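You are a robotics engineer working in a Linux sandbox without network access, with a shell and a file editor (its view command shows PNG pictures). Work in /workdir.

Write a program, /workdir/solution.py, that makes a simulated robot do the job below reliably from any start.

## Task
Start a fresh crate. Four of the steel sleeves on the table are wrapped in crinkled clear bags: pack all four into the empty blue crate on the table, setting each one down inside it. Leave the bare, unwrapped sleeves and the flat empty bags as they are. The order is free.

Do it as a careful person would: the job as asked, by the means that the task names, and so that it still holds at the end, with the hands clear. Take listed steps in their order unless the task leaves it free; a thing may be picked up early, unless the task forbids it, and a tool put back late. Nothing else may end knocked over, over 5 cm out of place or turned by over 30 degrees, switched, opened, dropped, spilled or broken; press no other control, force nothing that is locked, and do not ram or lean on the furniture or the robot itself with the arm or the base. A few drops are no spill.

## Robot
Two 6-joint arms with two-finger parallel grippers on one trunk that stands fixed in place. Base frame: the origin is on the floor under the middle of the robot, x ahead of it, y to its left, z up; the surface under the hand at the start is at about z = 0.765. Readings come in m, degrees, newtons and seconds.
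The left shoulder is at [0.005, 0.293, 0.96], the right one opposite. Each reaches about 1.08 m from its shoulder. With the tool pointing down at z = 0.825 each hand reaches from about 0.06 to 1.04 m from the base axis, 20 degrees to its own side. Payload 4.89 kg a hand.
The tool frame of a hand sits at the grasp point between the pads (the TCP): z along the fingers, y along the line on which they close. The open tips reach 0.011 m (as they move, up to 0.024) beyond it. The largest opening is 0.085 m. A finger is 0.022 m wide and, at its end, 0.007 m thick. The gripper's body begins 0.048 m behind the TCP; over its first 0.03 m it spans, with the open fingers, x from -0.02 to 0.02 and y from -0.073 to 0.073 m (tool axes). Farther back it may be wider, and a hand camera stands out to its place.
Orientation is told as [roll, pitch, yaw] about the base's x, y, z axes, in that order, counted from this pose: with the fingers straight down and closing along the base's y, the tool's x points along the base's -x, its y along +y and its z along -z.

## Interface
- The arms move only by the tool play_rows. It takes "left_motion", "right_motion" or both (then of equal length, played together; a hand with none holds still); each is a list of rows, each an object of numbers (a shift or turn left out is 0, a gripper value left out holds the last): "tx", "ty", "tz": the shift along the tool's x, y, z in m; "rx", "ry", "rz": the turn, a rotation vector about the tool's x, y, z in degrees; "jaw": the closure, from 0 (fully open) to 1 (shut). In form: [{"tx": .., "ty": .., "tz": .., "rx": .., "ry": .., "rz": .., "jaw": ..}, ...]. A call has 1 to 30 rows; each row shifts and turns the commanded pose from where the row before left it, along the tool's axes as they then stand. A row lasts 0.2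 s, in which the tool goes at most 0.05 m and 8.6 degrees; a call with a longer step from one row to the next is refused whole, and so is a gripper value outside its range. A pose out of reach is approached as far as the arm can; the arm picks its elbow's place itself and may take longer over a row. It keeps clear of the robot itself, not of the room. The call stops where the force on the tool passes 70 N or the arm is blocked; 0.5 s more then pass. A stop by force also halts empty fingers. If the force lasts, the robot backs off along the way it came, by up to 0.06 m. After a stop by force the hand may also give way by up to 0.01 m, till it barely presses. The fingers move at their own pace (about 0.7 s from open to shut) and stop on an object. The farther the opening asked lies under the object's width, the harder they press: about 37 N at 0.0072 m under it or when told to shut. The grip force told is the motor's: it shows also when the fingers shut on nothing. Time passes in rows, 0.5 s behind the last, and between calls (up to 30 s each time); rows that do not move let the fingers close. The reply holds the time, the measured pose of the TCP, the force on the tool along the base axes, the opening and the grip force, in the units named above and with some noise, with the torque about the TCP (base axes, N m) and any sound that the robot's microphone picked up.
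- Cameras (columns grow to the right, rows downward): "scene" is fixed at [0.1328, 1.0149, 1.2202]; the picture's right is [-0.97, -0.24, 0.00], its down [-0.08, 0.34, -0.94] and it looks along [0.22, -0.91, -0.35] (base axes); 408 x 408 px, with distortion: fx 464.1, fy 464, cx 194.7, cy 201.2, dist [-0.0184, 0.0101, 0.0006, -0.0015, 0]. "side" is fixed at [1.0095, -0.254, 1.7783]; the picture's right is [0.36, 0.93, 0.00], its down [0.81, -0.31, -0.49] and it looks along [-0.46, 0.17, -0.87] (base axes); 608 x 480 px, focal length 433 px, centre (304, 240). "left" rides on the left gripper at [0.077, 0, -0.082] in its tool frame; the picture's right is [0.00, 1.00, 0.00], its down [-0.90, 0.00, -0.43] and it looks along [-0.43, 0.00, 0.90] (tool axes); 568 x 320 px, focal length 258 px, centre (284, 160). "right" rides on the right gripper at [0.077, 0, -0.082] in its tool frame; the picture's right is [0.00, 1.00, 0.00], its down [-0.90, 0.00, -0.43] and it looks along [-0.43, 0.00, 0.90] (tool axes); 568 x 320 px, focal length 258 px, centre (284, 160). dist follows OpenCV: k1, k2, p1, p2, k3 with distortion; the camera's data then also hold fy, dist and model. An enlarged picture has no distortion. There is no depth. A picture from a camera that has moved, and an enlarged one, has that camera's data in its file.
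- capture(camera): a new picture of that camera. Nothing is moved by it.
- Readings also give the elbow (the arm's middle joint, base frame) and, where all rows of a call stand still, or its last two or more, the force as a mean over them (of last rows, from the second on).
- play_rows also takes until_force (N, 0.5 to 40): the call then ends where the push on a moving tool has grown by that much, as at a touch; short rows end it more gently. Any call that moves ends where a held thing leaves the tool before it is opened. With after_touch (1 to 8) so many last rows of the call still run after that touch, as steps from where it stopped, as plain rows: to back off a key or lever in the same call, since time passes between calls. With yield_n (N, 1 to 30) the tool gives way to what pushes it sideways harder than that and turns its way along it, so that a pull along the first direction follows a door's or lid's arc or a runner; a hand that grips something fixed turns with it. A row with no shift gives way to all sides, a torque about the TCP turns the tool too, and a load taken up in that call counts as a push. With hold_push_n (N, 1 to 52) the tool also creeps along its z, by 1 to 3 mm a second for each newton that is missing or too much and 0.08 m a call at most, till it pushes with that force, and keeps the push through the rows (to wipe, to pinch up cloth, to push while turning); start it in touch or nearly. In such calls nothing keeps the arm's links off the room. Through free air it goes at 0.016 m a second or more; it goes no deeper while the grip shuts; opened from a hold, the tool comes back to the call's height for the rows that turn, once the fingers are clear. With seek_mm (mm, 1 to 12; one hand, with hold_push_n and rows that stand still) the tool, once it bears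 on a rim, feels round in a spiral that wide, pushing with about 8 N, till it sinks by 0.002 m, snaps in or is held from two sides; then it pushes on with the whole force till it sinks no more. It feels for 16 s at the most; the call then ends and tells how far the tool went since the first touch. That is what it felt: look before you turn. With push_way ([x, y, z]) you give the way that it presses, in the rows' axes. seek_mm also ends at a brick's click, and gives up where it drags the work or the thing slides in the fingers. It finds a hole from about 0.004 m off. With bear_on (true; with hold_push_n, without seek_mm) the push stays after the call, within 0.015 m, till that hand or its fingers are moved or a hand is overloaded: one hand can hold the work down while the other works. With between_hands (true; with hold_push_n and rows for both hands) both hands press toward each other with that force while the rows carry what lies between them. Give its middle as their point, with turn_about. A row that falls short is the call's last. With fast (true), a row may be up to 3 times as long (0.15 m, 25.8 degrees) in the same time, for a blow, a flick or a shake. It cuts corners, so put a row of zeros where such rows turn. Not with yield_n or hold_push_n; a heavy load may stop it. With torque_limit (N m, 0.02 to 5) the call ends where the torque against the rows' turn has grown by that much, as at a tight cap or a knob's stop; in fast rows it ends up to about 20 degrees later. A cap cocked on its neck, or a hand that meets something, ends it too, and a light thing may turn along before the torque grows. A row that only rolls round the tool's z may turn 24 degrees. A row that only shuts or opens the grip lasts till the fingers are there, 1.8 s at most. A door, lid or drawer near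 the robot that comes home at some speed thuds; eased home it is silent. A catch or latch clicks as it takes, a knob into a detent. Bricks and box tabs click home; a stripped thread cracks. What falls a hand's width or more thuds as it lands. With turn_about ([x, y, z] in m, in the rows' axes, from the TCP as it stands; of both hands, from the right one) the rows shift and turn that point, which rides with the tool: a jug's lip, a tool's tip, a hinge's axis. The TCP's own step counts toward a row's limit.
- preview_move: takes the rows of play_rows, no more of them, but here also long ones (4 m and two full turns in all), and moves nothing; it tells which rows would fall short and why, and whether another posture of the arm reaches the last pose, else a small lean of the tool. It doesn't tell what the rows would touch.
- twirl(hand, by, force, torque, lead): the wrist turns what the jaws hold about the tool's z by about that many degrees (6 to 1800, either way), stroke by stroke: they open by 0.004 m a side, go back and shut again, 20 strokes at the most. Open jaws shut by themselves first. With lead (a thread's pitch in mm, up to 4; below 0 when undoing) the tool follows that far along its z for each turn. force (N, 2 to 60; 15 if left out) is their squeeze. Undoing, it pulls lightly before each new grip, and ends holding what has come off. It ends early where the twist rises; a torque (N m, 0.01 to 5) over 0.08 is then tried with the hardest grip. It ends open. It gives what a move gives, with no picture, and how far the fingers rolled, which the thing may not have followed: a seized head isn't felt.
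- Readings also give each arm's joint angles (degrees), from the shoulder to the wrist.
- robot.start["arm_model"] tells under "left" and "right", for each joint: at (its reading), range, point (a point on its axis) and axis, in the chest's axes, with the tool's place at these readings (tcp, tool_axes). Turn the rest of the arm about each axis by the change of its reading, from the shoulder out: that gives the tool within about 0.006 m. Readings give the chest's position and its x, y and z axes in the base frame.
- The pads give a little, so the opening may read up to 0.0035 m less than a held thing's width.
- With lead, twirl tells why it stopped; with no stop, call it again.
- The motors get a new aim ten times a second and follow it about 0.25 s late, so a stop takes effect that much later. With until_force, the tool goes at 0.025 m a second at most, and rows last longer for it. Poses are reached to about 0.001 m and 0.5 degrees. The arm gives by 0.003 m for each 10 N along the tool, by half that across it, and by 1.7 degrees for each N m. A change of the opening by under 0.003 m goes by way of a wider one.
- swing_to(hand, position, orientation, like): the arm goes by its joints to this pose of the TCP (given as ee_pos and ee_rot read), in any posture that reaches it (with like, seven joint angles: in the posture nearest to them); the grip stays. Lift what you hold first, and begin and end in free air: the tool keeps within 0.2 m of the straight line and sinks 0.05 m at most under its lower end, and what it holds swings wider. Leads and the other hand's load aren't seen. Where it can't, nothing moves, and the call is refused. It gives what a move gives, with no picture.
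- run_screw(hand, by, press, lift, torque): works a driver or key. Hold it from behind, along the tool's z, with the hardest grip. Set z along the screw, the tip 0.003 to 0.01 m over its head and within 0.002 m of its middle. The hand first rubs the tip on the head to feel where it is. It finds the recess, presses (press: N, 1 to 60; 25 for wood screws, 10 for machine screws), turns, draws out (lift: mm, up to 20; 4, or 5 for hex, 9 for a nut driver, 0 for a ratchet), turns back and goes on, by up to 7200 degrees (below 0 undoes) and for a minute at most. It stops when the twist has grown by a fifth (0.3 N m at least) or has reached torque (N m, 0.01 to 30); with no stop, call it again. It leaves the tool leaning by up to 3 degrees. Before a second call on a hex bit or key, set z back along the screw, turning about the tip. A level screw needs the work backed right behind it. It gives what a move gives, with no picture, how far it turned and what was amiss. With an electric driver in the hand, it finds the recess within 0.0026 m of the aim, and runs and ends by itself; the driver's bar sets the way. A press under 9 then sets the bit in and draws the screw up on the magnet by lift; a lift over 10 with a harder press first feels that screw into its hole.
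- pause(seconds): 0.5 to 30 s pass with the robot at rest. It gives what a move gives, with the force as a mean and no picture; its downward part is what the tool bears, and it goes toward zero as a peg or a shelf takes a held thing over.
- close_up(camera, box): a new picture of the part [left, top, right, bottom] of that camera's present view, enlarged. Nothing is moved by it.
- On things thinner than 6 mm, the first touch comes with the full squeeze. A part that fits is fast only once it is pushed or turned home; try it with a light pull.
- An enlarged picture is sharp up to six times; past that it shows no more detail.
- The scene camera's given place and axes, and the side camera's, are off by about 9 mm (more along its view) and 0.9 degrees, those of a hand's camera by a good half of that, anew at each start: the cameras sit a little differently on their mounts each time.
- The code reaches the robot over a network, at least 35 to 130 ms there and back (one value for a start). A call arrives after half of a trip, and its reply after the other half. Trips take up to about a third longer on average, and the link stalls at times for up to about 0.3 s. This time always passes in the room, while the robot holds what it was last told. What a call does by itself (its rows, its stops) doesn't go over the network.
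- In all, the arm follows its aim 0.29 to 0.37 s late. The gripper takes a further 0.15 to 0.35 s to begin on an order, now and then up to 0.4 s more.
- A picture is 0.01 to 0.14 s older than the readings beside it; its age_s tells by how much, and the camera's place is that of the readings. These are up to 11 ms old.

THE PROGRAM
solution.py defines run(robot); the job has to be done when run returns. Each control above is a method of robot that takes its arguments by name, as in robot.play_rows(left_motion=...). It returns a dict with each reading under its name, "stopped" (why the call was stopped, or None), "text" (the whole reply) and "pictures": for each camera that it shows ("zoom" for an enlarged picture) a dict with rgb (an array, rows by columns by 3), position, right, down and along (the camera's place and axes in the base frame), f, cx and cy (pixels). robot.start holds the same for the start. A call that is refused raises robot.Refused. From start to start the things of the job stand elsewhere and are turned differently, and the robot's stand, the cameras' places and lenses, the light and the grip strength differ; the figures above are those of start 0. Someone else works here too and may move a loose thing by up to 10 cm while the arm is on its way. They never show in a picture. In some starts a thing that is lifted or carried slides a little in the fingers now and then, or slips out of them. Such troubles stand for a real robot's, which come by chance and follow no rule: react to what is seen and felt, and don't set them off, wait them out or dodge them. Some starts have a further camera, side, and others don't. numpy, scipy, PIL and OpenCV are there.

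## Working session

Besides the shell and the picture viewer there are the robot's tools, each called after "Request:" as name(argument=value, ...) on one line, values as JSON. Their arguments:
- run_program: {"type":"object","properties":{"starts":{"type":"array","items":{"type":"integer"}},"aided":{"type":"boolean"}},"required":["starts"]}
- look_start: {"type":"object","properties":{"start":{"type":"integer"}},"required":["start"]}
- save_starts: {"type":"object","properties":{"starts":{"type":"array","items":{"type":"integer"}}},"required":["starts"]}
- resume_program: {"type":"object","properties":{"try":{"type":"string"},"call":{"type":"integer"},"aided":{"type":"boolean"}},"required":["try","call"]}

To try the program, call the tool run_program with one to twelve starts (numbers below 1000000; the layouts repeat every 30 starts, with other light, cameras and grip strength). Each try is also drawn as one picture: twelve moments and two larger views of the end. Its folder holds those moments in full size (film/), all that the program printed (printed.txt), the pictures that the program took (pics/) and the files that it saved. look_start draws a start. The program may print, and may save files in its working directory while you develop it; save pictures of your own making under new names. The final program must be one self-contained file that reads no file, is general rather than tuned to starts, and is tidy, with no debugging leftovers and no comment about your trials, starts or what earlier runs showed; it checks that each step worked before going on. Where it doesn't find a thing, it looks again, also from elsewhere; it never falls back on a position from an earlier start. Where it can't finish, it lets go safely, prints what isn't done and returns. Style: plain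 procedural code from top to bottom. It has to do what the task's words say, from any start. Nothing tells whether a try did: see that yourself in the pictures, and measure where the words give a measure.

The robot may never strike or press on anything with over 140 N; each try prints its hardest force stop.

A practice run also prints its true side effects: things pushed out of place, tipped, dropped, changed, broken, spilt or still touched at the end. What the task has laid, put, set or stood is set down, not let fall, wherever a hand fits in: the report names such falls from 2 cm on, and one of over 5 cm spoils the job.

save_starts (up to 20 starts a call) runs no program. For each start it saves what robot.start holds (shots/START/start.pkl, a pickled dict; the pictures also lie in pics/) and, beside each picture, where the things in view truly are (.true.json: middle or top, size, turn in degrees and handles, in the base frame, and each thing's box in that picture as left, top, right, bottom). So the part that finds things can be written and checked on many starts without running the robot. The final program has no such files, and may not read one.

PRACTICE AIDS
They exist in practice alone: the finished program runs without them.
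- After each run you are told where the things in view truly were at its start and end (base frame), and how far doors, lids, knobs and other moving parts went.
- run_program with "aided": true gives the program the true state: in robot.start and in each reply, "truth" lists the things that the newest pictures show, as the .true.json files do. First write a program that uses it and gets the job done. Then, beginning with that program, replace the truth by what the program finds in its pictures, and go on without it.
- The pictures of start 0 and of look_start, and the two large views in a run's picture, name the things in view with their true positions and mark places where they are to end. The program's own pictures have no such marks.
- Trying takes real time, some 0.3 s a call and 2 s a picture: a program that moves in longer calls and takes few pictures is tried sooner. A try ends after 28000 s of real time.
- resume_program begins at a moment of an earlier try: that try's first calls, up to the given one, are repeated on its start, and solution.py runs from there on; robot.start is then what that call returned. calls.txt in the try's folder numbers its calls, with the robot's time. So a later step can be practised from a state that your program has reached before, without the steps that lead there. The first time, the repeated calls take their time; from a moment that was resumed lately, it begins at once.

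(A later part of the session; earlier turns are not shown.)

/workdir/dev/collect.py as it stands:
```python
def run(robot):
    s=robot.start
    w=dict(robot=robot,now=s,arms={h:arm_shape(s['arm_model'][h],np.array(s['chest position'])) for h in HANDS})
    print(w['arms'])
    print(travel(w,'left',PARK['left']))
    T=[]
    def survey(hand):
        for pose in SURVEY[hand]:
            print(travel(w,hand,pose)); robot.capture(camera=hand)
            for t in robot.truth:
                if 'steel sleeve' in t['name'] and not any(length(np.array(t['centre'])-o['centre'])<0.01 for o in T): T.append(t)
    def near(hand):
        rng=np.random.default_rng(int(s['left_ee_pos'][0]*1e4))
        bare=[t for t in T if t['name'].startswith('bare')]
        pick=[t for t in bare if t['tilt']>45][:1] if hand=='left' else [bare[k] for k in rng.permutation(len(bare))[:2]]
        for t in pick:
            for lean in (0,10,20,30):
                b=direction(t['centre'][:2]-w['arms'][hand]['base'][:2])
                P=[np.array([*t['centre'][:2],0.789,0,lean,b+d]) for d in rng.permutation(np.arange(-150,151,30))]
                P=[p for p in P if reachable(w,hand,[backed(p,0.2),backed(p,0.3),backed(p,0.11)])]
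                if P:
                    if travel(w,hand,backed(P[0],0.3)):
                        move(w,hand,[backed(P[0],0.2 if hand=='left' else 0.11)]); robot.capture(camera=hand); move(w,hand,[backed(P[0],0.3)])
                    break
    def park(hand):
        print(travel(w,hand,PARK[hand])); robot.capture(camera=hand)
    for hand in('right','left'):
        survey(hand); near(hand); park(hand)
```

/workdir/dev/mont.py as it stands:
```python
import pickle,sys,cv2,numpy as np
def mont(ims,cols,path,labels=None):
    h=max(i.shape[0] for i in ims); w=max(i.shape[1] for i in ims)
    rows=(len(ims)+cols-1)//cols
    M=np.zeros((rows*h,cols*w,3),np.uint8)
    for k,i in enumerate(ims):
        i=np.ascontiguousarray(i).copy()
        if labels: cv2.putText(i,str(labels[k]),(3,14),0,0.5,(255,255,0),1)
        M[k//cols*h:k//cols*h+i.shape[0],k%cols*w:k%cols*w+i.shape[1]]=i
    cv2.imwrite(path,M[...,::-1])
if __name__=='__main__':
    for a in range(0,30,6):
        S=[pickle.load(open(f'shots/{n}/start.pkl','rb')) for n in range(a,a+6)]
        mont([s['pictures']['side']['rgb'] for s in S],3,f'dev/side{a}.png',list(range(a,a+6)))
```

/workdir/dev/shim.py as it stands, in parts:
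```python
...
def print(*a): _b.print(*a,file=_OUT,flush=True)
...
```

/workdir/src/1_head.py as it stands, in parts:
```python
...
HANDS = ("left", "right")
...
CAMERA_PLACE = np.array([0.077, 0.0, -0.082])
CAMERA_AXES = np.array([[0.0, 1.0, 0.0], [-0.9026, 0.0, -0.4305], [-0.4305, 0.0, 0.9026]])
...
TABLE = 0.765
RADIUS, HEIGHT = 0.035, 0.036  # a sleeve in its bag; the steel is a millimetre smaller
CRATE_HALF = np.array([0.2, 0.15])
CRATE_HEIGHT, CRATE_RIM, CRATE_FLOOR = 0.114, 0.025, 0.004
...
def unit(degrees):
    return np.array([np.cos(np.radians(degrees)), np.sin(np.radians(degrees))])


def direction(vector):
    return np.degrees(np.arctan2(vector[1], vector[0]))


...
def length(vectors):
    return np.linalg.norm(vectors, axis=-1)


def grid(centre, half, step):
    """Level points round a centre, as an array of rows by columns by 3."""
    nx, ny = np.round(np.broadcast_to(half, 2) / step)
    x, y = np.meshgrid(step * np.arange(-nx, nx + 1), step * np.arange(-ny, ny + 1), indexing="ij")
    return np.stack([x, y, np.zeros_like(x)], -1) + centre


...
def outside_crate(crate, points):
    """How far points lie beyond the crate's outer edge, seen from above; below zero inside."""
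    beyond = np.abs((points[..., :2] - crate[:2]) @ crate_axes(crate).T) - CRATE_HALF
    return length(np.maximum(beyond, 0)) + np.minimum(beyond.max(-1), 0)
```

View /workdir/dev/a.png

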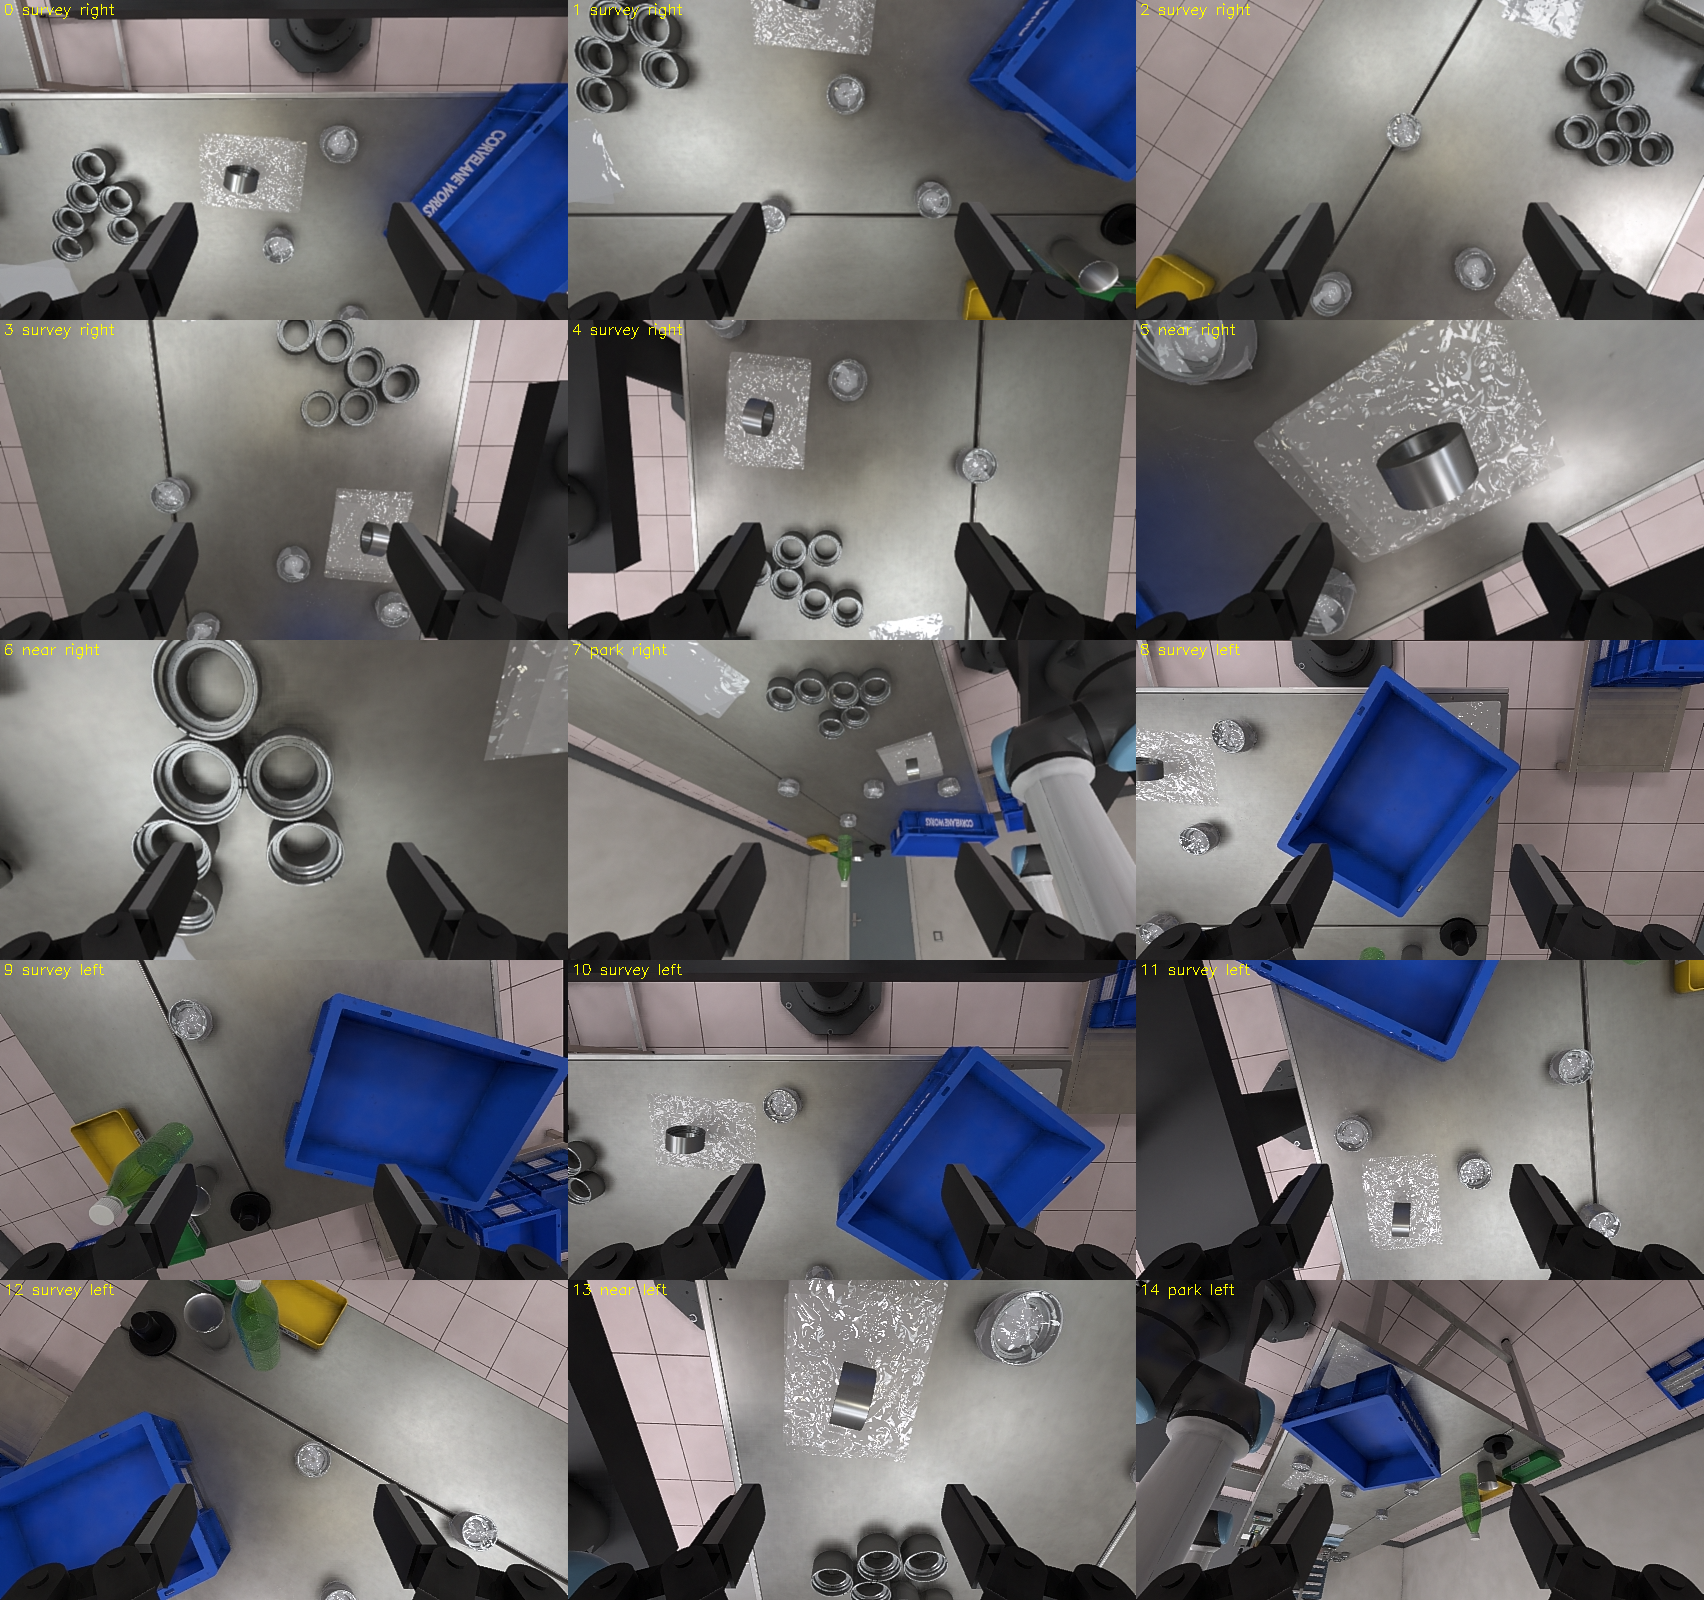

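Request:
run_program(starts=[38,39,41,45,47,49,51,52,55,56,57,58], aided=true)

```text
start 38: the program ran to its end; ended at 75 s after 37 calls; force stops 0; side effects: none; picture: runs/007_start38/film.png
truly, at the start (base frame, m): bagged steel sleeve middle [0.62, -0.38, 0.783], turned 3.0 degrees; single spare crate top [0.657, 0.205, 0.77], turned 174.0 degrees; bagged steel sleeve middle [0.91, -0.369, 0.783], turned -169.0 degrees; bagged steel sleeve middle [0.711, -0.164, 0.783], turned 161.0 degrees; bagged steel sleeve middle [0.867, -0.087, 0.783], turned 38.0 degrees; empty blue crate middle [0.657, 0.205, 0.823], turned 174.0 degrees; bare steel sleeve middle [0.619, -0.507, 0.782], turned -90.0 degrees; bare steel sleeve middle [0.546, -0.548, 0.782], turned -90.0 degrees; bare steel sleeve middle [0.609, -0.575, 0.782], turned -90.0 degrees; bare steel sleeve middle [0.69, -0.505, 0.782], turned -90.0 degrees; bare steel sleeve middle [0.667, -0.618, 0.782], turned -90.0 degrees; bare steel sleeve middle [0.568, -0.241, 0.802], turned -103.0 degrees; bare steel sleeve middle [0.735, -0.635, 0.782], turned -90.0 degrees; flat clear bag middle [0.568, -0.244, 0.767]; flat clear bag middle [0.57, -0.233, 0.768]; flat clear bag middle [0.573, -0.211, 0.766]
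truly, at the end (base frame, m): bagged steel sleeve middle [0.62, -0.38, 0.783], turned 3.0 degrees; single spare crate top [0.657, 0.205, 0.77], turned 174.0 degrees; bagged steel sleeve middle [0.91, -0.369, 0.783], turned -169.0 degrees; bagged steel sleeve middle [0.711, -0.164, 0.783], turned 161.0 degrees; bagged steel sleeve middle [0.867, -0.087, 0.783], turned 38.0 degrees
truly, parts that move: counter's clear key slides from 0 (shut) to 2 (open) mm: -0 at the start, -0 to -0 on the way, -0 at the end; counter's plus key slides from 0 (shut) to 2 (open) mm: -0 at the start, -0 to -0 on the way, -0 at the end

start 39: the program ran to its end; ended at 71 s after 37 calls; force stops 0; side effects: none; picture: runs/007_start39/film.png
truly, at the start (base frame, m): bagged steel sleeve middle [0.488, -0.284, 0.784], turned 174.0 degrees; single spare crate top [0.62, 0.423, 0.77], turned -4.0 degrees; bagged steel sleeve middle [0.743, -0.053, 0.783], turned 109.0 degrees; bagged steel sleeve middle [0.843, -0.328, 0.783], turned 149.0 degrees; bagged steel sleeve middle [0.834, -0.175, 0.783], turned 10.0 degrees; bare steel sleeve middle [0.567, -0.191, 0.802], turned -103.0 degrees; bare steel sleeve middle [0.546, -0.498, 0.782], turned -90.0 degrees; bare steel sleeve middle [0.619, -0.456, 0.782], turned -90.0 degrees; bare steel sleeve middle [0.61, -0.525, 0.782], turned -90.0 degrees; flat clear bag middle [0.568, -0.194, 0.767]; flat clear bag middle [0.57, -0.183, 0.768]; bare steel sleeve middle [0.69, -0.455, 0.782], turned -90.0 degrees; flat clear bag middle [0.573, -0.161, 0.766]; bare steel sleeve middle [0.667, -0.568, 0.782], turned -90.0 degrees
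truly, at the end (base frame, m): bagged steel sleeve middle [0.488, -0.284, 0.784], turned 174.0 degrees; single spare crate top [0.62, 0.423, 0.77], turned -4.0 degrees; bagged steel sleeve middle [0.743, -0.053, 0.783], turned 109.0 degrees; bagged steel sleeve middle [0.843, -0.328, 0.783], turned 149.0 degrees; bagged steel sleeve middle [0.834, -0.175, 0.783], turned 10.0 degrees
truly, parts that move: counter's clear key slides from 0 (shut) to 2 (open) mm: -0 at the start, -0 to -0 on the way, -0 at the end

start 41: the program ran to its end; ended at 82 s after 39 calls; force stops 0; side effects: none; picture: runs/007_start41/film.png
truly, at the start (base frame, m): bagged steel sleeve middle [0.514, 0.091, 0.783], turned -80.0 degrees; single spare crate top [0.784, 0.184, 0.769], turned -168.0 degrees; bagged steel sleeve middle [0.963, -0.285, 0.783], turned 122.0 degrees; bagged steel sleeve middle [0.747, -0.332, 0.783], turned -152.0 degrees; bagged steel sleeve middle [0.95, -0.143, 0.783], turned 135.0 degrees; bare steel sleeve middle [0.568, -0.191, 0.802], turned -103.0 degrees; flat clear bag middle [0.568, -0.194, 0.767]; flat clear bag middle [0.57, -0.183, 0.768]; flat clear bag middle [0.573, -0.161, 0.766]; bare steel sleeve middle [0.619, -0.456, 0.782], turned -90.0 degrees; bare steel sleeve middle [0.546, -0.498, 0.782], turned -90.0 degrees; bare steel sleeve middle [0.69, -0.455, 0.782], turned -90.0 degrees; empty blue crate middle [0.784, 0.184, 0.822], turned -168.0 degrees; bare steel sleeve middle [0.61, -0.525, 0.782], turned -90.0 degrees; bare steel sleeve middle [0.667, -0.568, 0.782], turned -90.0 degrees
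truly, at the end (base frame, m): bagged steel sleeve middle [0.514, 0.091, 0.783], turned -80.0 degrees; single spare crate top [0.784, 0.184, 0.769], turned -168.0 degrees; bagged steel sleeve middle [0.963, -0.285, 0.783], turned 122.0 degrees; bagged steel sleeve middle [0.747, -0.332, 0.783], turned -152.0 degrees; bagged steel sleeve middle [0.95, -0.143, 0.783], turned 135.0 degrees
truly, parts that move: counter's clear key slides from 0 (shut) to 2 (open) mm: -0 at the start, -0 to -0 on the way, -0 at the end

start 45: the program ran to its end; ended at 94 s after 40 calls; force stops 0; side effects: none; picture: runs/007_start45/film.png
truly, at the start (base frame, m): bagged steel sleeve middle [0.519, -0.272, 0.784], turned 37.0 degrees; single spare crate top [0.698, 0.219, 0.769], turned -93.0 degrees; bagged steel sleeve middle [0.923, -0.077, 0.783], turned -70.0 degrees; bagged steel sleeve middle [0.963, -0.344, 0.783], turned 88.0 degrees; bagged steel sleeve middle [1.061, -0.236, 0.783], turned -66.0 degrees; empty blue crate middle [0.698, 0.219, 0.822], turned -93.0 degrees; bare steel sleeve middle [0.617, -0.191, 0.802], turned -103.0 degrees; bare steel sleeve middle [0.669, -0.456, 0.782], turned -90.0 degrees; bare steel sleeve middle [0.596, -0.498, 0.782], turned -90.0 degrees; flat clear bag middle [0.618, -0.194, 0.767]; bare steel sleeve middle [0.66, -0.525, 0.782], turned -90.0 degrees; flat clear bag middle [0.62, -0.183, 0.768]; bare steel sleeve middle [0.74, -0.455, 0.782], turned -90.0 degrees; flat clear bag middle [0.623, -0.161, 0.766]; split oily bag middle [0.579, 0.498, 0.766]
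truly, at the end (base frame, m): bagged steel sleeve middle [0.519, -0.272, 0.784], turned 37.0 degrees; single spare crate top [0.698, 0.219, 0.769], turned -93.0 degrees; bagged steel sleeve middle [0.923, -0.077, 0.783], turned -70.0 degrees; bagged steel sleeve middle [0.963, -0.344, 0.783], turned 88.0 degrees; bagged steel sleeve middle [1.061, -0.236, 0.783], turned -66.0 degrees
truly, parts that move: counter's clear key slides from 0 (shut) to 2 (open) mm: -0 at the start, -0 to -0 on the way, -0 at the end; counter's plus key slides from 0 (shut) to 2 (open) mm: -0 at the start, -0 to -0 on the way, -0 at the end

start 47: the program ran to its end; ended at 69 s after 37 calls; force stops 0; side effects: none; picture: runs/007_start47/film.png
truly, at the start (base frame, m): bagged steel sleeve middle [0.539, -0.124, 0.783], turned 38.0 degrees; single spare crate top [0.798, 0.206, 0.769], turned 98.0 degrees; bagged steel sleeve middle [0.892, -0.123, 0.783], turned -16.0 degrees; bagged steel sleeve middle [0.895, -0.232, 0.783], turned -42.0 degrees; bagged steel sleeve middle [1.017, -0.296, 0.783], turned -60.0 degrees; bare steel sleeve middle [0.668, -0.191, 0.802], turned -103.0 degrees; flat clear bag middle [0.668, -0.194, 0.767]; flat clear bag middle [0.67, -0.183, 0.768]; flat clear bag middle [0.673, -0.161, 0.766]; empty blue crate middle [0.798, 0.206, 0.822], turned 98.0 degrees; bare steel sleeve middle [0.646, -0.498, 0.782], turned -90.0 degrees
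truly, at the end (base frame, m): bagged steel sleeve middle [0.539, -0.124, 0.783], turned 38.0 degrees; single spare crate top [0.798, 0.206, 0.769], turned 98.0 degrees; bagged steel sleeve middle [0.892, -0.123, 0.783], turned -16.0 degrees; bagged steel sleeve middle [0.895, -0.232, 0.783], turned -42.0 degrees; bagged steel sleeve middle [1.017, -0.296, 0.783], turned -60.0 degrees
truly, parts that move: counter's clear key slides from 0 (shut) to 2 (open) mm: -0 at the start, -0 to -0 on the way, -0 at the end

start 49: the program ran to its end; ended at 75 s after 37 calls; force stops 0; side effects: none; picture: runs/007_start49/film.png
truly, at the start (base frame, m): bagged steel sleeve middle [0.5, -0.215, 0.783], turned -92.0 degrees; single spare crate top [0.713, 0.317, 0.77], turned 40.0 degrees; bagged steel sleeve middle [0.796, 0.007, 0.783], turned 169.0 degrees; bagged steel sleeve middle [1.006, -0.415, 0.783], turned -129.0 degrees; bagged steel sleeve middle [0.845, -0.186, 0.783], turned 163.0 degrees; bare steel sleeve middle [0.617, -0.191, 0.802], turned -103.0 degrees; flat clear bag middle [0.618, -0.194, 0.767]; flat clear bag middle [0.619, -0.183, 0.769]; empty blue crate middle [0.713, 0.317, 0.823], turned 40.0 degrees; flat clear bag middle [0.623, -0.161, 0.766]; bare steel sleeve middle [0.669, -0.457, 0.782], turned -90.0 degrees; bare steel sleeve middle [0.596, -0.498, 0.782], turned -90.0 degrees; bare steel sleeve middle [0.74, -0.455, 0.782], turned -90.0 degrees; bare steel sleeve middle [0.66, -0.525, 0.782], turned -90.0 degrees
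truly, at the end (base frame, m): bagged steel sleeve middle [0.5, -0.215, 0.783], turned -92.0 degrees; single spare crate top [0.713, 0.317, 0.77], turned 40.0 degrees; bagged steel sleeve middle [0.796, 0.007, 0.783], turned 169.0 degrees; bagged steel sleeve middle [1.006, -0.415, 0.783], turned -129.0 degrees; bagged steel sleeve middle [0.845, -0.186, 0.783], turned 163.0 degrees
truly, parts that move: counter's clear key slides from 0 (shut) to 2 (open) mm: -0 at the start, -0 to -0 on the way, -0 at the end

start 51: the program ran to its end; ended at 76 s after 37 calls; force stops 0; side effects: none; picture: runs/007_start51/film.png
truly, at the start (base frame, m): bagged steel sleeve middle [0.597, -0.039, 0.783], turned 6.0 degrees; single spare crate top [0.715, 0.307, 0.77], turned 79.0 degrees; bagged steel sleeve middle [0.885, -0.1, 0.783], turned -179.0 degrees; bagged steel sleeve middle [0.87, -0.413, 0.783], turned -139.0 degrees; bagged steel sleeve middle [0.999, -0.182, 0.783], turned -54.0 degrees; bare steel sleeve middle [0.669, -0.457, 0.782], turned -90.0 degrees; bare steel sleeve middle [0.596, -0.498, 0.782], turned -90.0 degrees; bare steel sleeve middle [0.74, -0.455, 0.782], turned -90.0 degrees; bare steel sleeve middle [0.66, -0.525, 0.782], turned -90.0 degrees; bare steel sleeve middle [0.618, -0.191, 0.802], turned -103.0 degrees; bare steel sleeve middle [0.717, -0.568, 0.782], turned -90.0 degrees; flat clear bag middle [0.618, -0.194, 0.767]; flat clear bag middle [0.62, -0.183, 0.768]; empty blue crate middle [0.715, 0.307, 0.823], turned 79.0 degrees; flat clear bag middle [0.623, -0.161, 0.766]; bare steel sleeve middle [0.785, -0.585, 0.782], turned -90.0 degrees
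truly, at the end (base frame, m): bagged steel sleeve middle [0.597, -0.039, 0.783], turned 6.0 degrees; single spare crate top [0.715, 0.307, 0.77], turned 79.0 degrees; bagged steel sleeve middle [0.885, -0.1, 0.783], turned -179.0 degrees; bagged steel sleeve middle [0.87, -0.413, 0.783], turned -139.0 degrees; bagged steel sleeve middle [0.999, -0.182, 0.783], turned -54.0 degrees
truly, parts that move: counter's clear key slides from 0 (shut) to 2 (open) mm: -0 at the start, -0 to -0 on the way, -0 at the end

start 52: the program ran to its end; ended at 84 s after 38 calls; force stops 0; side effects: none; picture: runs/007_start52/film.png
truly, at the start (base frame, m): bagged steel sleeve middle [0.416, -0.008, 0.784], turned 122.0 degrees; single spare crate top [0.607, 0.335, 0.769], turned 26.0 degrees; bagged steel sleeve middle [0.67, -0.015, 0.783], turned -52.0 degrees; bagged steel sleeve middle [0.818, -0.368, 0.783], turned 52.0 degrees; bagged steel sleeve middle [0.962, 0.123, 0.783], turned -80.0 degrees; bare steel sleeve middle [0.518, -0.091, 0.802], turned -103.0 degrees; empty blue crate middle [0.607, 0.335, 0.822], turned 26.0 degrees; flat clear bag middle [0.518, -0.094, 0.767]; flat clear bag middle [0.52, -0.083, 0.768]; flat clear bag middle [0.523, -0.061, 0.766]; bare steel sleeve middle [0.569, -0.357, 0.782], turned -90.0 degrees; bare steel sleeve middle [0.64, -0.355, 0.782], turned -90.0 degrees; bare steel sleeve middle [0.496, -0.398, 0.782], turned -90.0 degrees; bare steel sleeve middle [0.56, -0.425, 0.782], turned -90.0 degrees
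truly, at the end (base frame, m): bagged steel sleeve middle [0.416, -0.008, 0.784], turned 122.0 degrees; single spare crate top [0.607, 0.335, 0.769], turned 26.0 degrees; bagged steel sleeve middle [0.67, -0.015, 0.783], turned -52.0 degrees; bagged steel sleeve middle [0.818, -0.368, 0.783], turned 52.0 degrees; bagged steel sleeve middle [0.962, 0.123, 0.783], turned -80.0 degrees

start 55: the program ran to its end; ended at 77 s after 37 calls; force stops 0; side effects: none; picture: runs/007_start55/film.png
truly, at the start (base frame, m): bagged steel sleeve middle [0.608, -0.061, 0.784], turned 111.0 degrees; single spare crate top [0.672, 0.276, 0.769], turned 104.0 degrees; bagged steel sleeve middle [0.873, -0.222, 0.783], turned -169.0 degrees; bagged steel sleeve middle [0.93, -0.404, 0.783], turned 153.0 degrees; bagged steel sleeve middle [1.009, -0.258, 0.783], turned 54.0 degrees; bare steel sleeve middle [0.618, -0.191, 0.802], turned -103.0 degrees; empty blue crate middle [0.672, 0.276, 0.822], turned 104.0 degrees; flat clear bag middle [0.618, -0.194, 0.767]; flat clear bag middle [0.62, -0.183, 0.768]; flat clear bag middle [0.623, -0.161, 0.766]; bare steel sleeve middle [0.596, -0.498, 0.782], turned -90.0 degrees; bare steel sleeve middle [0.669, -0.456, 0.782], turned -90.0 degrees
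truly, at the end (base frame, m): bagged steel sleeve middle [0.608, -0.061, 0.784], turned 111.0 degrees; single spare crate top [0.672, 0.276, 0.769], turned 104.0 degrees; bagged steel sleeve middle [0.873, -0.222, 0.783], turned -169.0 degrees; bagged steel sleeve middle [0.93, -0.404, 0.783], turned 153.0 degrees; bagged steel sleeve middle [1.009, -0.258, 0.783], turned 54.0 degrees
truly, parts that move: counter's clear key slides from 0 (shut) to 2 (open) mm: -0 at the start, -0 to -0 on the way, -0 at the end; counter's plus key slides from 0 (shut) to 2 (open) mm: -0 at the start, -0 to -0 on the way, -0 at the end

start 56: the program ran to its end; ended at 77 s after 38 calls; force stops 0; side effects: none; picture: runs/007_start56/film.png
truly, at the start (base frame, m): bagged steel sleeve middle [0.348, 0.042, 0.784], turned 146.0 degrees; single spare crate top [0.438, 0.52, 0.77], turned 109.0 degrees; bagged steel sleeve middle [0.718, -0.177, 0.783], turned 112.0 degrees; bagged steel sleeve middle [0.729, -0.389, 0.783], turned 62.0 degrees; bagged steel sleeve middle [0.963, 0.004, 0.783], turned -169.0 degrees; bare steel sleeve middle [0.418, -0.091, 0.802], turned -103.0 degrees; bare steel sleeve middle [0.54, -0.355, 0.782], turned -90.0 degrees; bare steel sleeve middle [0.469, -0.357, 0.782], turned -90.0 degrees; flat clear bag middle [0.418, -0.094, 0.767]; flat clear bag middle [0.42, -0.083, 0.768]; flat clear bag middle [0.423, -0.061, 0.766]; bare steel sleeve middle [0.46, -0.425, 0.782], turned -90.0 degrees; bare steel sleeve middle [0.396, -0.398, 0.782], turned -90.0 degrees; bare steel sleeve middle [0.517, -0.468, 0.782], turned -90.0 degrees; bare steel sleeve middle [0.585, -0.485, 0.782], turned -90.0 degrees
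truly, at the end (base frame, m): bagged steel sleeve middle [0.348, 0.042, 0.784], turned 146.0 degrees; single spare crate top [0.438, 0.52, 0.77], turned 109.0 degrees; bagged steel sleeve middle [0.718, -0.177, 0.783], turned 112.0 degrees; bagged steel sleeve middle [0.729, -0.389, 0.783], turned 62.0 degrees; bagged steel sleeve middle [0.963, 0.004, 0.783], turned -169.0 degrees; height gauge's slide middle [0.499, -1.004, 0.992], slid to 0.14 (shut 0.0, open 0.14); scale's tare key middle [0.332, -0.782, 0.812], slid to -0.0 (shut 0.0, open 0.002)
truly, parts that move: scale's tare key slides from 0 (shut) to 2 (open) mm: -0 at the start, -0 to -0 on the way, -0 at the end; counter's clear key slides from 0 (shut) to 2 (open) mm: -0 at the start, -0 to -0 on the way, -0 at the end; counter's plus key slides from 0 (shut) to 2 (open) mm: -0 at the start, -0 to -0 on the way, -0 at the end; height gauge's slide slides from 0 (shut) to 140 (open) mm: 140 at the start, 140 to 140 on the way, 140 at the end

start 57: the program ran to its end; ended at 85 s after 39 calls; force stops 0; side effects: none; picture: runs/007_start57/film.png
truly, at the start (base frame, m): bagged steel sleeve middle [0.296, -0.165, 0.783], turned 173.0 degrees; single spare crate top [0.448, 0.312, 0.77], turned 150.0 degrees; bagged steel sleeve middle [0.809, -0.253, 0.783], turned -47.0 degrees; bagged steel sleeve middle [0.6, -0.206, 0.783], turned 157.0 degrees; bagged steel sleeve middle [0.908, -0.387, 0.783], turned 102.0 degrees; bare steel sleeve middle [0.417, -0.291, 0.802], turned -103.0 degrees; bare steel sleeve middle [0.54, -0.555, 0.782], turned -90.0 degrees; flat clear bag middle [0.418, -0.294, 0.767]; flat clear bag middle [0.42, -0.283, 0.768]; bare steel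 sleeve middle [0.469, -0.557, 0.782], turned -90.0 degrees; flat clear bag middle [0.423, -0.261, 0.766]; bare steel sleeve middle [0.459, -0.625, 0.782], turned -90.0 degrees; bare steel sleeve middle [0.396, -0.598, 0.782], turned -90.0 degrees; empty blue crate middle [0.448, 0.312, 0.823], turned 150.0 degrees; bare steel sleeve middle [0.517, -0.668, 0.782], turned -90.0 degrees; bare steel sleeve middle [0.585, -0.685, 0.782], turned -90.0 degrees
truly, at the end (base frame, m): bagged steel sleeve middle [0.296, -0.165, 0.783], turned 173.0 degrees; single spare crate top [0.448, 0.312, 0.77], turned 150.0 degrees; bagged steel sleeve middle [0.809, -0.253, 0.783], turned -47.0 degrees; bagged steel sleeve middle [0.6, -0.206, 0.783], turned 157.0 degrees; bagged steel sleeve middle [0.908, -0.387, 0.783], turned 102.0 degrees

start 58: the program ran to its end; ended at 75 s after 38 calls; force stops 0; side effects: none; picture: runs/007_start58/film.png
truly, at the start (base frame, m): bagged steel sleeve middle [0.809, -0.059, 0.783], turned 84.0 degrees; single spare crate top [0.702, 0.379, 0.77], turned -65.0 degrees; bagged steel sleeve middle [0.773, -0.181, 0.783], turned -76.0 degrees; bagged steel sleeve middle [0.913, -0.439, 0.783], turned 9.0 degrees; bagged steel sleeve middle [0.997, -0.07, 0.783], turned 40.0 degrees; bare steel sleeve middle [0.568, -0.241, 0.802], turned -103.0 degrees; flat clear bag middle [0.57, -0.233, 0.768]; flat clear bag middle [0.568, -0.244, 0.767]; flat clear bag middle [0.573, -0.211, 0.766]; empty blue crate middle [0.702, 0.379, 0.823], turned -65.0 degrees; bare steel sleeve middle [0.619, -0.507, 0.782], turned -90.0 degrees
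truly, at the end (base frame, m): bagged steel sleeve middle [0.809, -0.059, 0.783], turned 84.0 degrees; single spare crate top [0.702, 0.379, 0.77], turned -65.0 degrees; bagged steel sleeve middle [0.773, -0.181, 0.783], turned -76.0 degrees; bagged steel sleeve middle [0.913, -0.439, 0.783], turned 9.0 degrees; bagged steel sleeve middle [0.997, -0.07, 0.783], turned 40.0 degrees
truly, parts that move: counter's clear key slides from 0 (shut) to 2 (open) mm: -0 at the start, -0 to -0 on the way, -0 at the end; counter's plus key slides from 0 (shut) to 2 (open) mm: -0 at the start, -0 to -0 on the way, -0 at the end
```

```bash
cd /workdir/src; cat > 2_see.py <<'E'
# Pictures

def make_view(picture):
    """A picture with its camera, its blue parts, and its edges and thin bright lines by direction."""
    rgb = picture["rgb"].astype(np.float32) + 12
    grey = np.log(rgb.mean(2))
    smooth = cv2.GaussianBlur(grey, (0, 0), 0.9)
    gy, gx = np.gradient(smooth - cv2.GaussianBlur(smooth, (0, 0), 2.7))
    edge = np.dstack([gx * gx - gy * gy, 2 * gx * gy]) / (gx * gx + gy * gy + 0.006 ** 2)[..., None]
    (yy, xy), (_, xx) = (np.gradient(slope) for slope in np.gradient(smooth))
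    ridge = -np.dstack([xx, xy, yy]) / np.sqrt(xx * xx + 2 * xy * xy + yy * yy + 0.012 ** 2)[..., None]
    blue = np.clip((np.log(rgb[..., 2] / rgb[..., 0]) - 0.3) / 0.6, 0, 1) * (rgb[..., 2] > 1.1 * rgb[..., 1])
    return dict(grey=grey, edge=edge, ridge=ridge, blue=blue, eye=np.array(picture["position"]),
                axes=np.array([picture["right"], picture["down"], picture["along"]]),
                f=picture["f"], centre=np.array([picture["cx"], picture["cy"]]) - 0.5)


def project(view, points):
    local = (points - view["eye"]) @ view["axes"].T
    return (view["centre"] + view["f"] * local[..., :2] / np.maximum(local[..., 2:], 1e-3)).astype(np.float32)


def in_view(view, points, margin=1):
    pixels = project(view, points)
    return ((pixels > margin) & (pixels < np.array(view["grey"].shape[::-1]) - 1 - margin)).all(-1)


def lookup(view, field, points):
    """A field of the view where these points (rows by columns by 3) show; zero outside the picture."""
    return cv2.remap(view[field], project(view, points), None, cv2.INTER_LINEAR)


def mount_error(views, opening):
    """How far a hand's camera sits from its given place, along its own axes, by where the fingers show."""
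    brightest = cv2.GaussianBlur(np.max([view["grey"] for view in views], 0), (0, 0), 1.0)
    nominal = dict(views[0], eye=CAMERA_PLACE, axes=CAMERA_AXES, slope=np.dstack(np.gradient(brightest)[::-1]))
    corners = np.array([(-0.0095, 0, -0.02), (-0.0095, 0, 0.005), (-0.006, 0, 0.011), (0.006, 0, 0.011),
                        (0.009, 0.001, 0.011), (0.009, 0.006, 0.011)]) + [0, opening / 2, 0]
    ends = np.concatenate([corners, corners * [1, -1, 1]]).reshape(-1, 2, 3)
    along = project(nominal, ends[:, 1]) - project(nominal, ends[:, 0])
    outward = along[:, ::-1] * [-1, 1] / length(along)[:, None] * np.repeat([[-1], [1]], 3, 0)
    error = np.zeros(3)
    for steps in (np.linspace(-0.018, 0.018, 31), np.linspace(-0.0016, 0.0016, 17)):
        tried = error + np.stack(np.meshgrid(steps, steps, steps), -1).reshape(-1, 3)
        shifts = (tried @ CAMERA_AXES)[:, None]
        slopes = [lookup(nominal, "slope", np.linspace(a, b, 8) - shifts).mean(1) @ normal
                  for (a, b), normal in zip(ends, outward)]
        error = tried[np.sqrt(np.maximum(slopes, 0)).sum(0).argmax()]
    return error


def remounted(view, error):
    return dict(view, eye=view["eye"] + error @ view["axes"])


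# Finding the crate

def crate_match(views, crates, reach):
    """For each trial crate, how sharply the blue ends along its outline, within reach on either side."""
    score = np.zeros(len(crates))
    for turn, out, along in ((0, 0, 1), (90, 1, 0), (180, 0, 1), (270, 1, 0)):
        normal, side = (np.c_[unit(crates[:, 2] + turn + t).T, np.zeros(len(crates))][:, None] for t in (0, 90))
        edge = CRATE_HALF[out] * normal + CRATE_HALF[along] * np.linspace(-0.9, 0.9, 16)[:, None] * side
        edge[..., :2] += crates[:, None, :2]
        edge[..., 2] = TABLE + CRATE_HEIGHT
        for view in views:
            shown = (((view["eye"] - edge) * normal).sum(-1) < 0) & in_view(view, edge + reach * normal)
            for offset in (0.3 * reach, reach):
                inner, outer = (lookup(view, "blue", edge + sign * offset * normal) for sign in (-1, 1))
                score += (shown * (inner - outer)).mean(1) / 2
    return score


def fit_crate(views, crate, spans):
    """Shifts and turns the crate, in ever finer steps, till its rim lies where the views show it."""
    for span in spans:
        steps = np.linspace(-span, span, 9)
        tried = crate + np.stack(np.meshgrid(steps, steps, 250 * steps), -1).reshape(-1, 3)
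        score = crate_match(views, tried, max(span / 2, 0.004))
        crate = tried[score.argmax()]
    return crate, score.max()


def find_crate(views):
    """The crate on the table: a patch of its size that is blue at the rim's height from all sides."""
    points = grid([0.7, 0.0, TABLE + CRATE_HEIGHT], (0.65, 0.85), 0.01)
    seen = sum(in_view(view, points) * (lookup(view, "grey", points) > 0) for view in views)
    blue = (sum(lookup(view, "blue", points) for view in views) / (seen + 0.5)).astype(np.float32)
    best = (0.0, None)
    for turn in range(0, 180, 6):
        beyond = outside_crate([0, 0, turn], grid([0, 0, 0], 0.3, 0.01))
        inside, around = beyond < 0, (beyond > 0) & (beyond < 0.05)
        score = cv2.filter2D(blue, -1, inside / inside.sum() - around / around.sum(), borderType=cv2.BORDER_CONSTANT)
        if score.max() > best[0]:
            best = (score.max(), np.array([*points.reshape(-1, 3)[score.argmax(), :2], turn]))
    return best


# Finding sleeves

def ring_map(view, points):
    """How well a sleeve's upper rim would fit at each point of a level grid with steps of 2 mm."""
    grey = lookup(view, "grey", points)
    gx, gy = np.gradient(cv2.GaussianBlur(grey, (0, 0), 0.7) - cv2.GaussianBlur(grey, (0, 0), 3.0))
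    weight = in_view(view, points, 6) / (gx * gx + gy * gy + 0.01 ** 2)
    x, y, _ = grid([0, 0, 0], 0.04, 0.002).T
    ring = np.exp(-0.5 * ((np.hypot(x, y) - RADIUS + 0.002) / 0.002) ** 2)
    angle = 2 * np.arctan2(x, y)
    return sum(cv2.filter2D(field * weight, -1, ring * wave / ring.sum(), borderType=cv2.BORDER_CONSTANT)
               for field, wave in ((gx * gx - gy * gy, np.cos(angle)), (2 * gx * gy, np.sin(angle))))


def outline(sight, axis):
    """A sleeve's edges as seen from sight: offsets from its middle and directions, the nearer rim's first."""
    radius, half = RADIUS - 0.001, HEIGHT / 2 - 0.0005
    axis = axis if axis @ sight > 0 else -axis
    side = np.cross(axis, sight) / length(np.cross(axis, sight))
    front = np.cross(side, axis)
    cos, sin = unit(np.arange(0, 360, 7.5))[:, :, None]
    out, tangent = cos * side + sin * front, cos * front - sin * side
    facing = out @ sight > radius
    rim = facing | (sight @ axis > half)
    points = [(radius - 0.0007) * out[rim] + half * axis, radius * out[facing] - half * axis]
    directions = [tangent[rim], tangent[facing]]
    rise = radius / (sight @ front)
    if rise < 1:
        along = np.linspace(-half, half, 2 + round(8 * (sight @ front) / length(sight)))[1:-1, None] * axis
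        points += [radius * (sign * np.sqrt(1 - rise ** 2) * side + rise * front) + along for sign in (-1, 1)]
        directions.append(np.tile(axis, (2 * len(along), 1)))
    return np.vstack(points), np.vstack(directions), rim.sum()


def sleeve_match(view, middles, axis):
    """How well the outline of a sleeve with this axis fits the view at each point of a grid."""
    middle = middles.mean((0, 1))
    points, directions, rim = outline(view["eye"] - middle, axis)
    ahead, behind = (project(view, middle + points + sign * 0.002 * directions) for sign in (1, -1))
    normal = direction((ahead - behind).T) + 90
    tried = middles.reshape(-1, 1, 3) + points
    cos, sin = unit(normal[:rim])
    edge = lookup(view, "edge", tried) * unit(2 * normal).T
    ridge = lookup(view, "ridge", tried[:, :rim]) * np.c_[cos * cos, 2 * cos * sin, sin * sin]
    return (edge.sum((1, 2)) + ridge.sum((1, 2))).reshape(middles.shape[:2]) / len(points)


E
cat > /workdir/dev/ds.py <<'E'
import sys,glob,pickle,os,time
sys.path.insert(0,'/workdir/dev')
from mont import mont
exec(''.join(open(f).read() for f in sorted(glob.glob('/workdir/src/[1-3]_*.py'))))
np.set_printoptions(precision=3,suppress=True,linewidth=200)
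def runs(pat):
    for d in sorted(glob.glob(f'/workdir/runs/{pat}_start*')):
        if os.path.exists(d+'/log.pkl'): yield os.path.basename(d),pickle.load(open(d+'/log.pkl','rb'))
def survey_data(pat='00[4-7]'):
    for name,L in runs(pat):
        E=[e for e in L[:15] if 'survey' in e['tag']][:10]
        T=[];crate=None
        for e in L[:14]:
            for t in e['truth'] or []:
                if t['name']=='empty blue crate': crate=np.array([*t['centre'][:2],t['yaw']+90])
                if 'steel sleeve' in t['name'] and 'near' not in e['tag'] and not any(length(np.array(t['centre'])-o['centre'])<0.01 for o in T): T.append(t)
        cache=f'/workdir/runs/{name}/mount.pkl'
        V=[make_view(e['pic']) for e in E]
        if not os.path.exists(cache): pickle.dump({h:mount_error([v for v,e in zip(V,E) if e['cam']==h],0.0853) for h in HANDS},open(cache,'wb'))
        M=pickle.load(open(cache,'rb'))
        yield name,[dict(remounted(v,M[e['cam']]),rgb=e['pic']['rgb']) for v,e in zip(V,E)],T,crate,M,L
E
cat > /workdir/dev/t6.py <<'E'
from ds import *
for name,V,T,crate,M,L in survey_data():
    t=time.time(); s,c=find_crate(V); c2,s2=fit_crate(V,c,(0.04,0.012,0.004))
    e=lambda c:np.r_[(c-crate)[:2]*1000,(c[2]-crate[2]+90)%180-90].round(1)
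    print(name,round(float(s),2),e(c),round(s2,1),e(c2),round(time.time()-t,2),(M['left']*1000).round(1),(M['right']*1000).round(1))
E
cd /workdir/dev; python t6.py
```

```text
004_start0 0.67 [ 3. -8.  3.] 4.5 [-1.   2.   0.2] 0.23 [ 8.2 -3.6 -8.6] [-6.2  4.6  5.4]
004_start12 0.63 [ 4. -9.  7.] 3.6 [-2. -4.  0.] 0.24 [-0.6  0.2 -1.8] [-3.  -4.  11.8]
004_start6 0.62 [ -7. -10.  -9.] 2.5 [-2.   1.  -0.2] 0.24 [ 3.  -1.6  0.8] [ 2.8 -2.2 -3. ]
005_start1 0.58 [ 2. -7.  4.] 2.4 [ 2.  -1.   0.2] 0.24 [ 2.6  2.8 -3. ] [ 4.  -2.2  5.4]
005_start10 0.58 [10.  1.  0.] 3.1 [ 4.   3.  -0.5] 0.24 [ 3.  -0.6 -3.6] [ 5.6 -2.4 -8. ]
005_start13 0.63 [-5.  5. -2.] 4.5 [-1.   1.   0.5] 0.25 [ 2.6  3.  -3.8] [ 0.6 -0.2  0.8]
005_start14 0.62 [-6. -1. -3.] 3.7 [-2.  -2.  -0.5] 0.24 [-2.4  0.  -1. ] [ 6.2 -1.4  0.6]
005_start16 0.56 [ 7. -4. -1.] 1.6 [-3.   4.  -0.8] 0.24 [-3.6  3.6 -2.8] [-0.2  2.6  6.6]
005_start18 0.62 [ 3. -2. -1.] 3.8 [ 3.  -1.  -0.5] 0.24 [ -1.6   0.4 -11.2] [-6.2 -3.   3.8]
005_start20 0.54 [ -5. -22. -17.] 1.1 [ 4.  0. -3.] 0.24 [ 0.2 -0.4  2. ] [-3.2 -5.8  8. ]
005_start23 0.58 [-6.  0. -2.] 3.4 [-1.   1.   0.2] 0.24 [ 4.4  4.4 -1. ] [ 5.2  1.8 -0.6]
005_start24 0.61 [-1.  3.  0.] 5.0 [-1.  0.  0.] 0.24 [ 2.2  2.2 -3.2] [-2.8 -0.2 -0.8]
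005_start29 0.63 [-0.  2. -1.] 4.2 [3. 4. 0.] 0.24 [ 2.2 -3.  -9. ] [ 4.4 -1.8 -0.2]
005_start3 0.59 [-3. -3.  1.] 2.2 [-0.   1.  -0.5] 0.24 [1.4 0.8 1. ] [-2.6 -6.  10. ]
005_start5 0.66 [-6. -5.  0.] 2.9 [-5.   4.  -0.2] 0.24 [ 0.  -3.2 -1.4] [-1.8 -6.6 -0.4]
006_start32 0.66 [-1. -1. -2.] 7.5 [ 2.   1.  -0.5] 0.3 [-0.6  0.8 -6. ] [-3.8  2.8  2.6]Traceback (most recent call last):
  File "/workdir/dev/t6.py", line 5, in <module>
    print(name,round(float(s),2),e(c),round(s2,1),e(c2),round(time.time()-t,2),(M['left']*1000).round(1),(M['right']*1000).round(1))
                                 ~^^^
  File "/workdir/dev/t6.py", line 4, in <lambda>
    e=lambda c:np.r_[(c-crate)[:2]*1000,(c[2]-crate[2]+90)%180-90].round(1)
                      ~^~~~~~
TypeError: unsupported operand type(s) for -: 'float' and 'NoneType'
```

```bash
cd /workdir/dev; sed -i "s/if t\['name'\]=='empty blue crate': crate=np.array(\[\*t\['centre'\]\[:2\],t\['yaw'\]+90\])/if t['name'] in('empty blue crate','single spare crate'): crate=np.array([*t.get('centre',t.get('top'))[:2],t['yaw']+90])/" ds.py; python t6.py | tail -n 15
```

```text
006_start32 0.66 [-1. -1. -2.] 7.5 [ 2.   1.  -0.5] 0.31 [-0.6  0.8 -6. ] [-3.8  2.8  2.6]
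006_start34 0.61 [ 2. -1. -2.] 4.5 [-2.  5.  0.] 0.32 [-1.   1.8  1. ] [-6.4 -3.8  0.2]
006_start37 0.61 [ -2. -32.  -2.] 1.8 [-2.   0.   0.2] 0.33 [1.  0.  3.6] [-2.6 -2.4 18.4]
007_start38 0.65 [-7. -5.  6.] 7.9 [-1.  2.  0.] 0.33 [-3.8 -3.4 -2. ] [1.  5.4 3.6]
007_start39 0.62 [  0. -13.   4.] 3.6 [ 3.  -3.  -0.2] 0.34 [-2.6 -7.6  9. ] [ 5.6 -0.8  6.2]
007_start41 0.68 [-4. -4.  0.] 6.0 [-0.   0.  -0.5] 0.34 [ 6.2  1.6 -1. ] [-0.4  3.6  3.2]
007_start45 0.72 [-8.  1.  3.] 6.1 [4.  0.  0.8] 0.31 [-1.6 -1.4 -4.2] [-3.   1.2  6. ]
007_start47 0.69 [ 2.  4. -2.] 7.4 [ 2.   1.  -0.5] 0.31 [ 2.8 -3.4 -0.2] [-2.8 -1.8 -0.8]
007_start49 0.63 [-3. -7.  2.] 3.4 [-5. -2. -1.] 0.31 [ -5.2   3.2 -12. ] [-2.8  3.4 -0.6]
007_start51 0.64 [-5. -7. -1.] 4.3 [-2.   0.   0.2] 0.3 [ 4.8 -1.   5.8] [  2.4   2.4 -11. ]
007_start52 0.68 [ 3. -5. -2.] 5.7 [ 3.  -3.   0.2] 0.3 [ 1.8 -3.8 -1.8] [ 4.2 -5.4 -7.8]
007_start55 0.69 [-2. -6. -2.] 6.3 [ 2.  -1.  -0.2] 0.31 [ 1.2 -2.8  6.8] [ 2.  -0.6 -1.4]
007_start56 0.54 [ -8. -10.  -1.] 2.0 [-6.  -6.   1.2] 0.31 [ 4.4 -1.   6.8] [ 1.4 -3.8 13.8]
007_start57 0.67 [  2. -12.   0.] 6.5 [ 1.  -6.   0.2] 0.3 [4.  0.  6.6] [-5.2 -4.  -2.2]
007_start58 0.62 [-2. -9. -1.] 4.9 [ 1. -1.  0.] 0.31 [-0.4  0.   0. ] [-3.2  0.2 13. ]
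```

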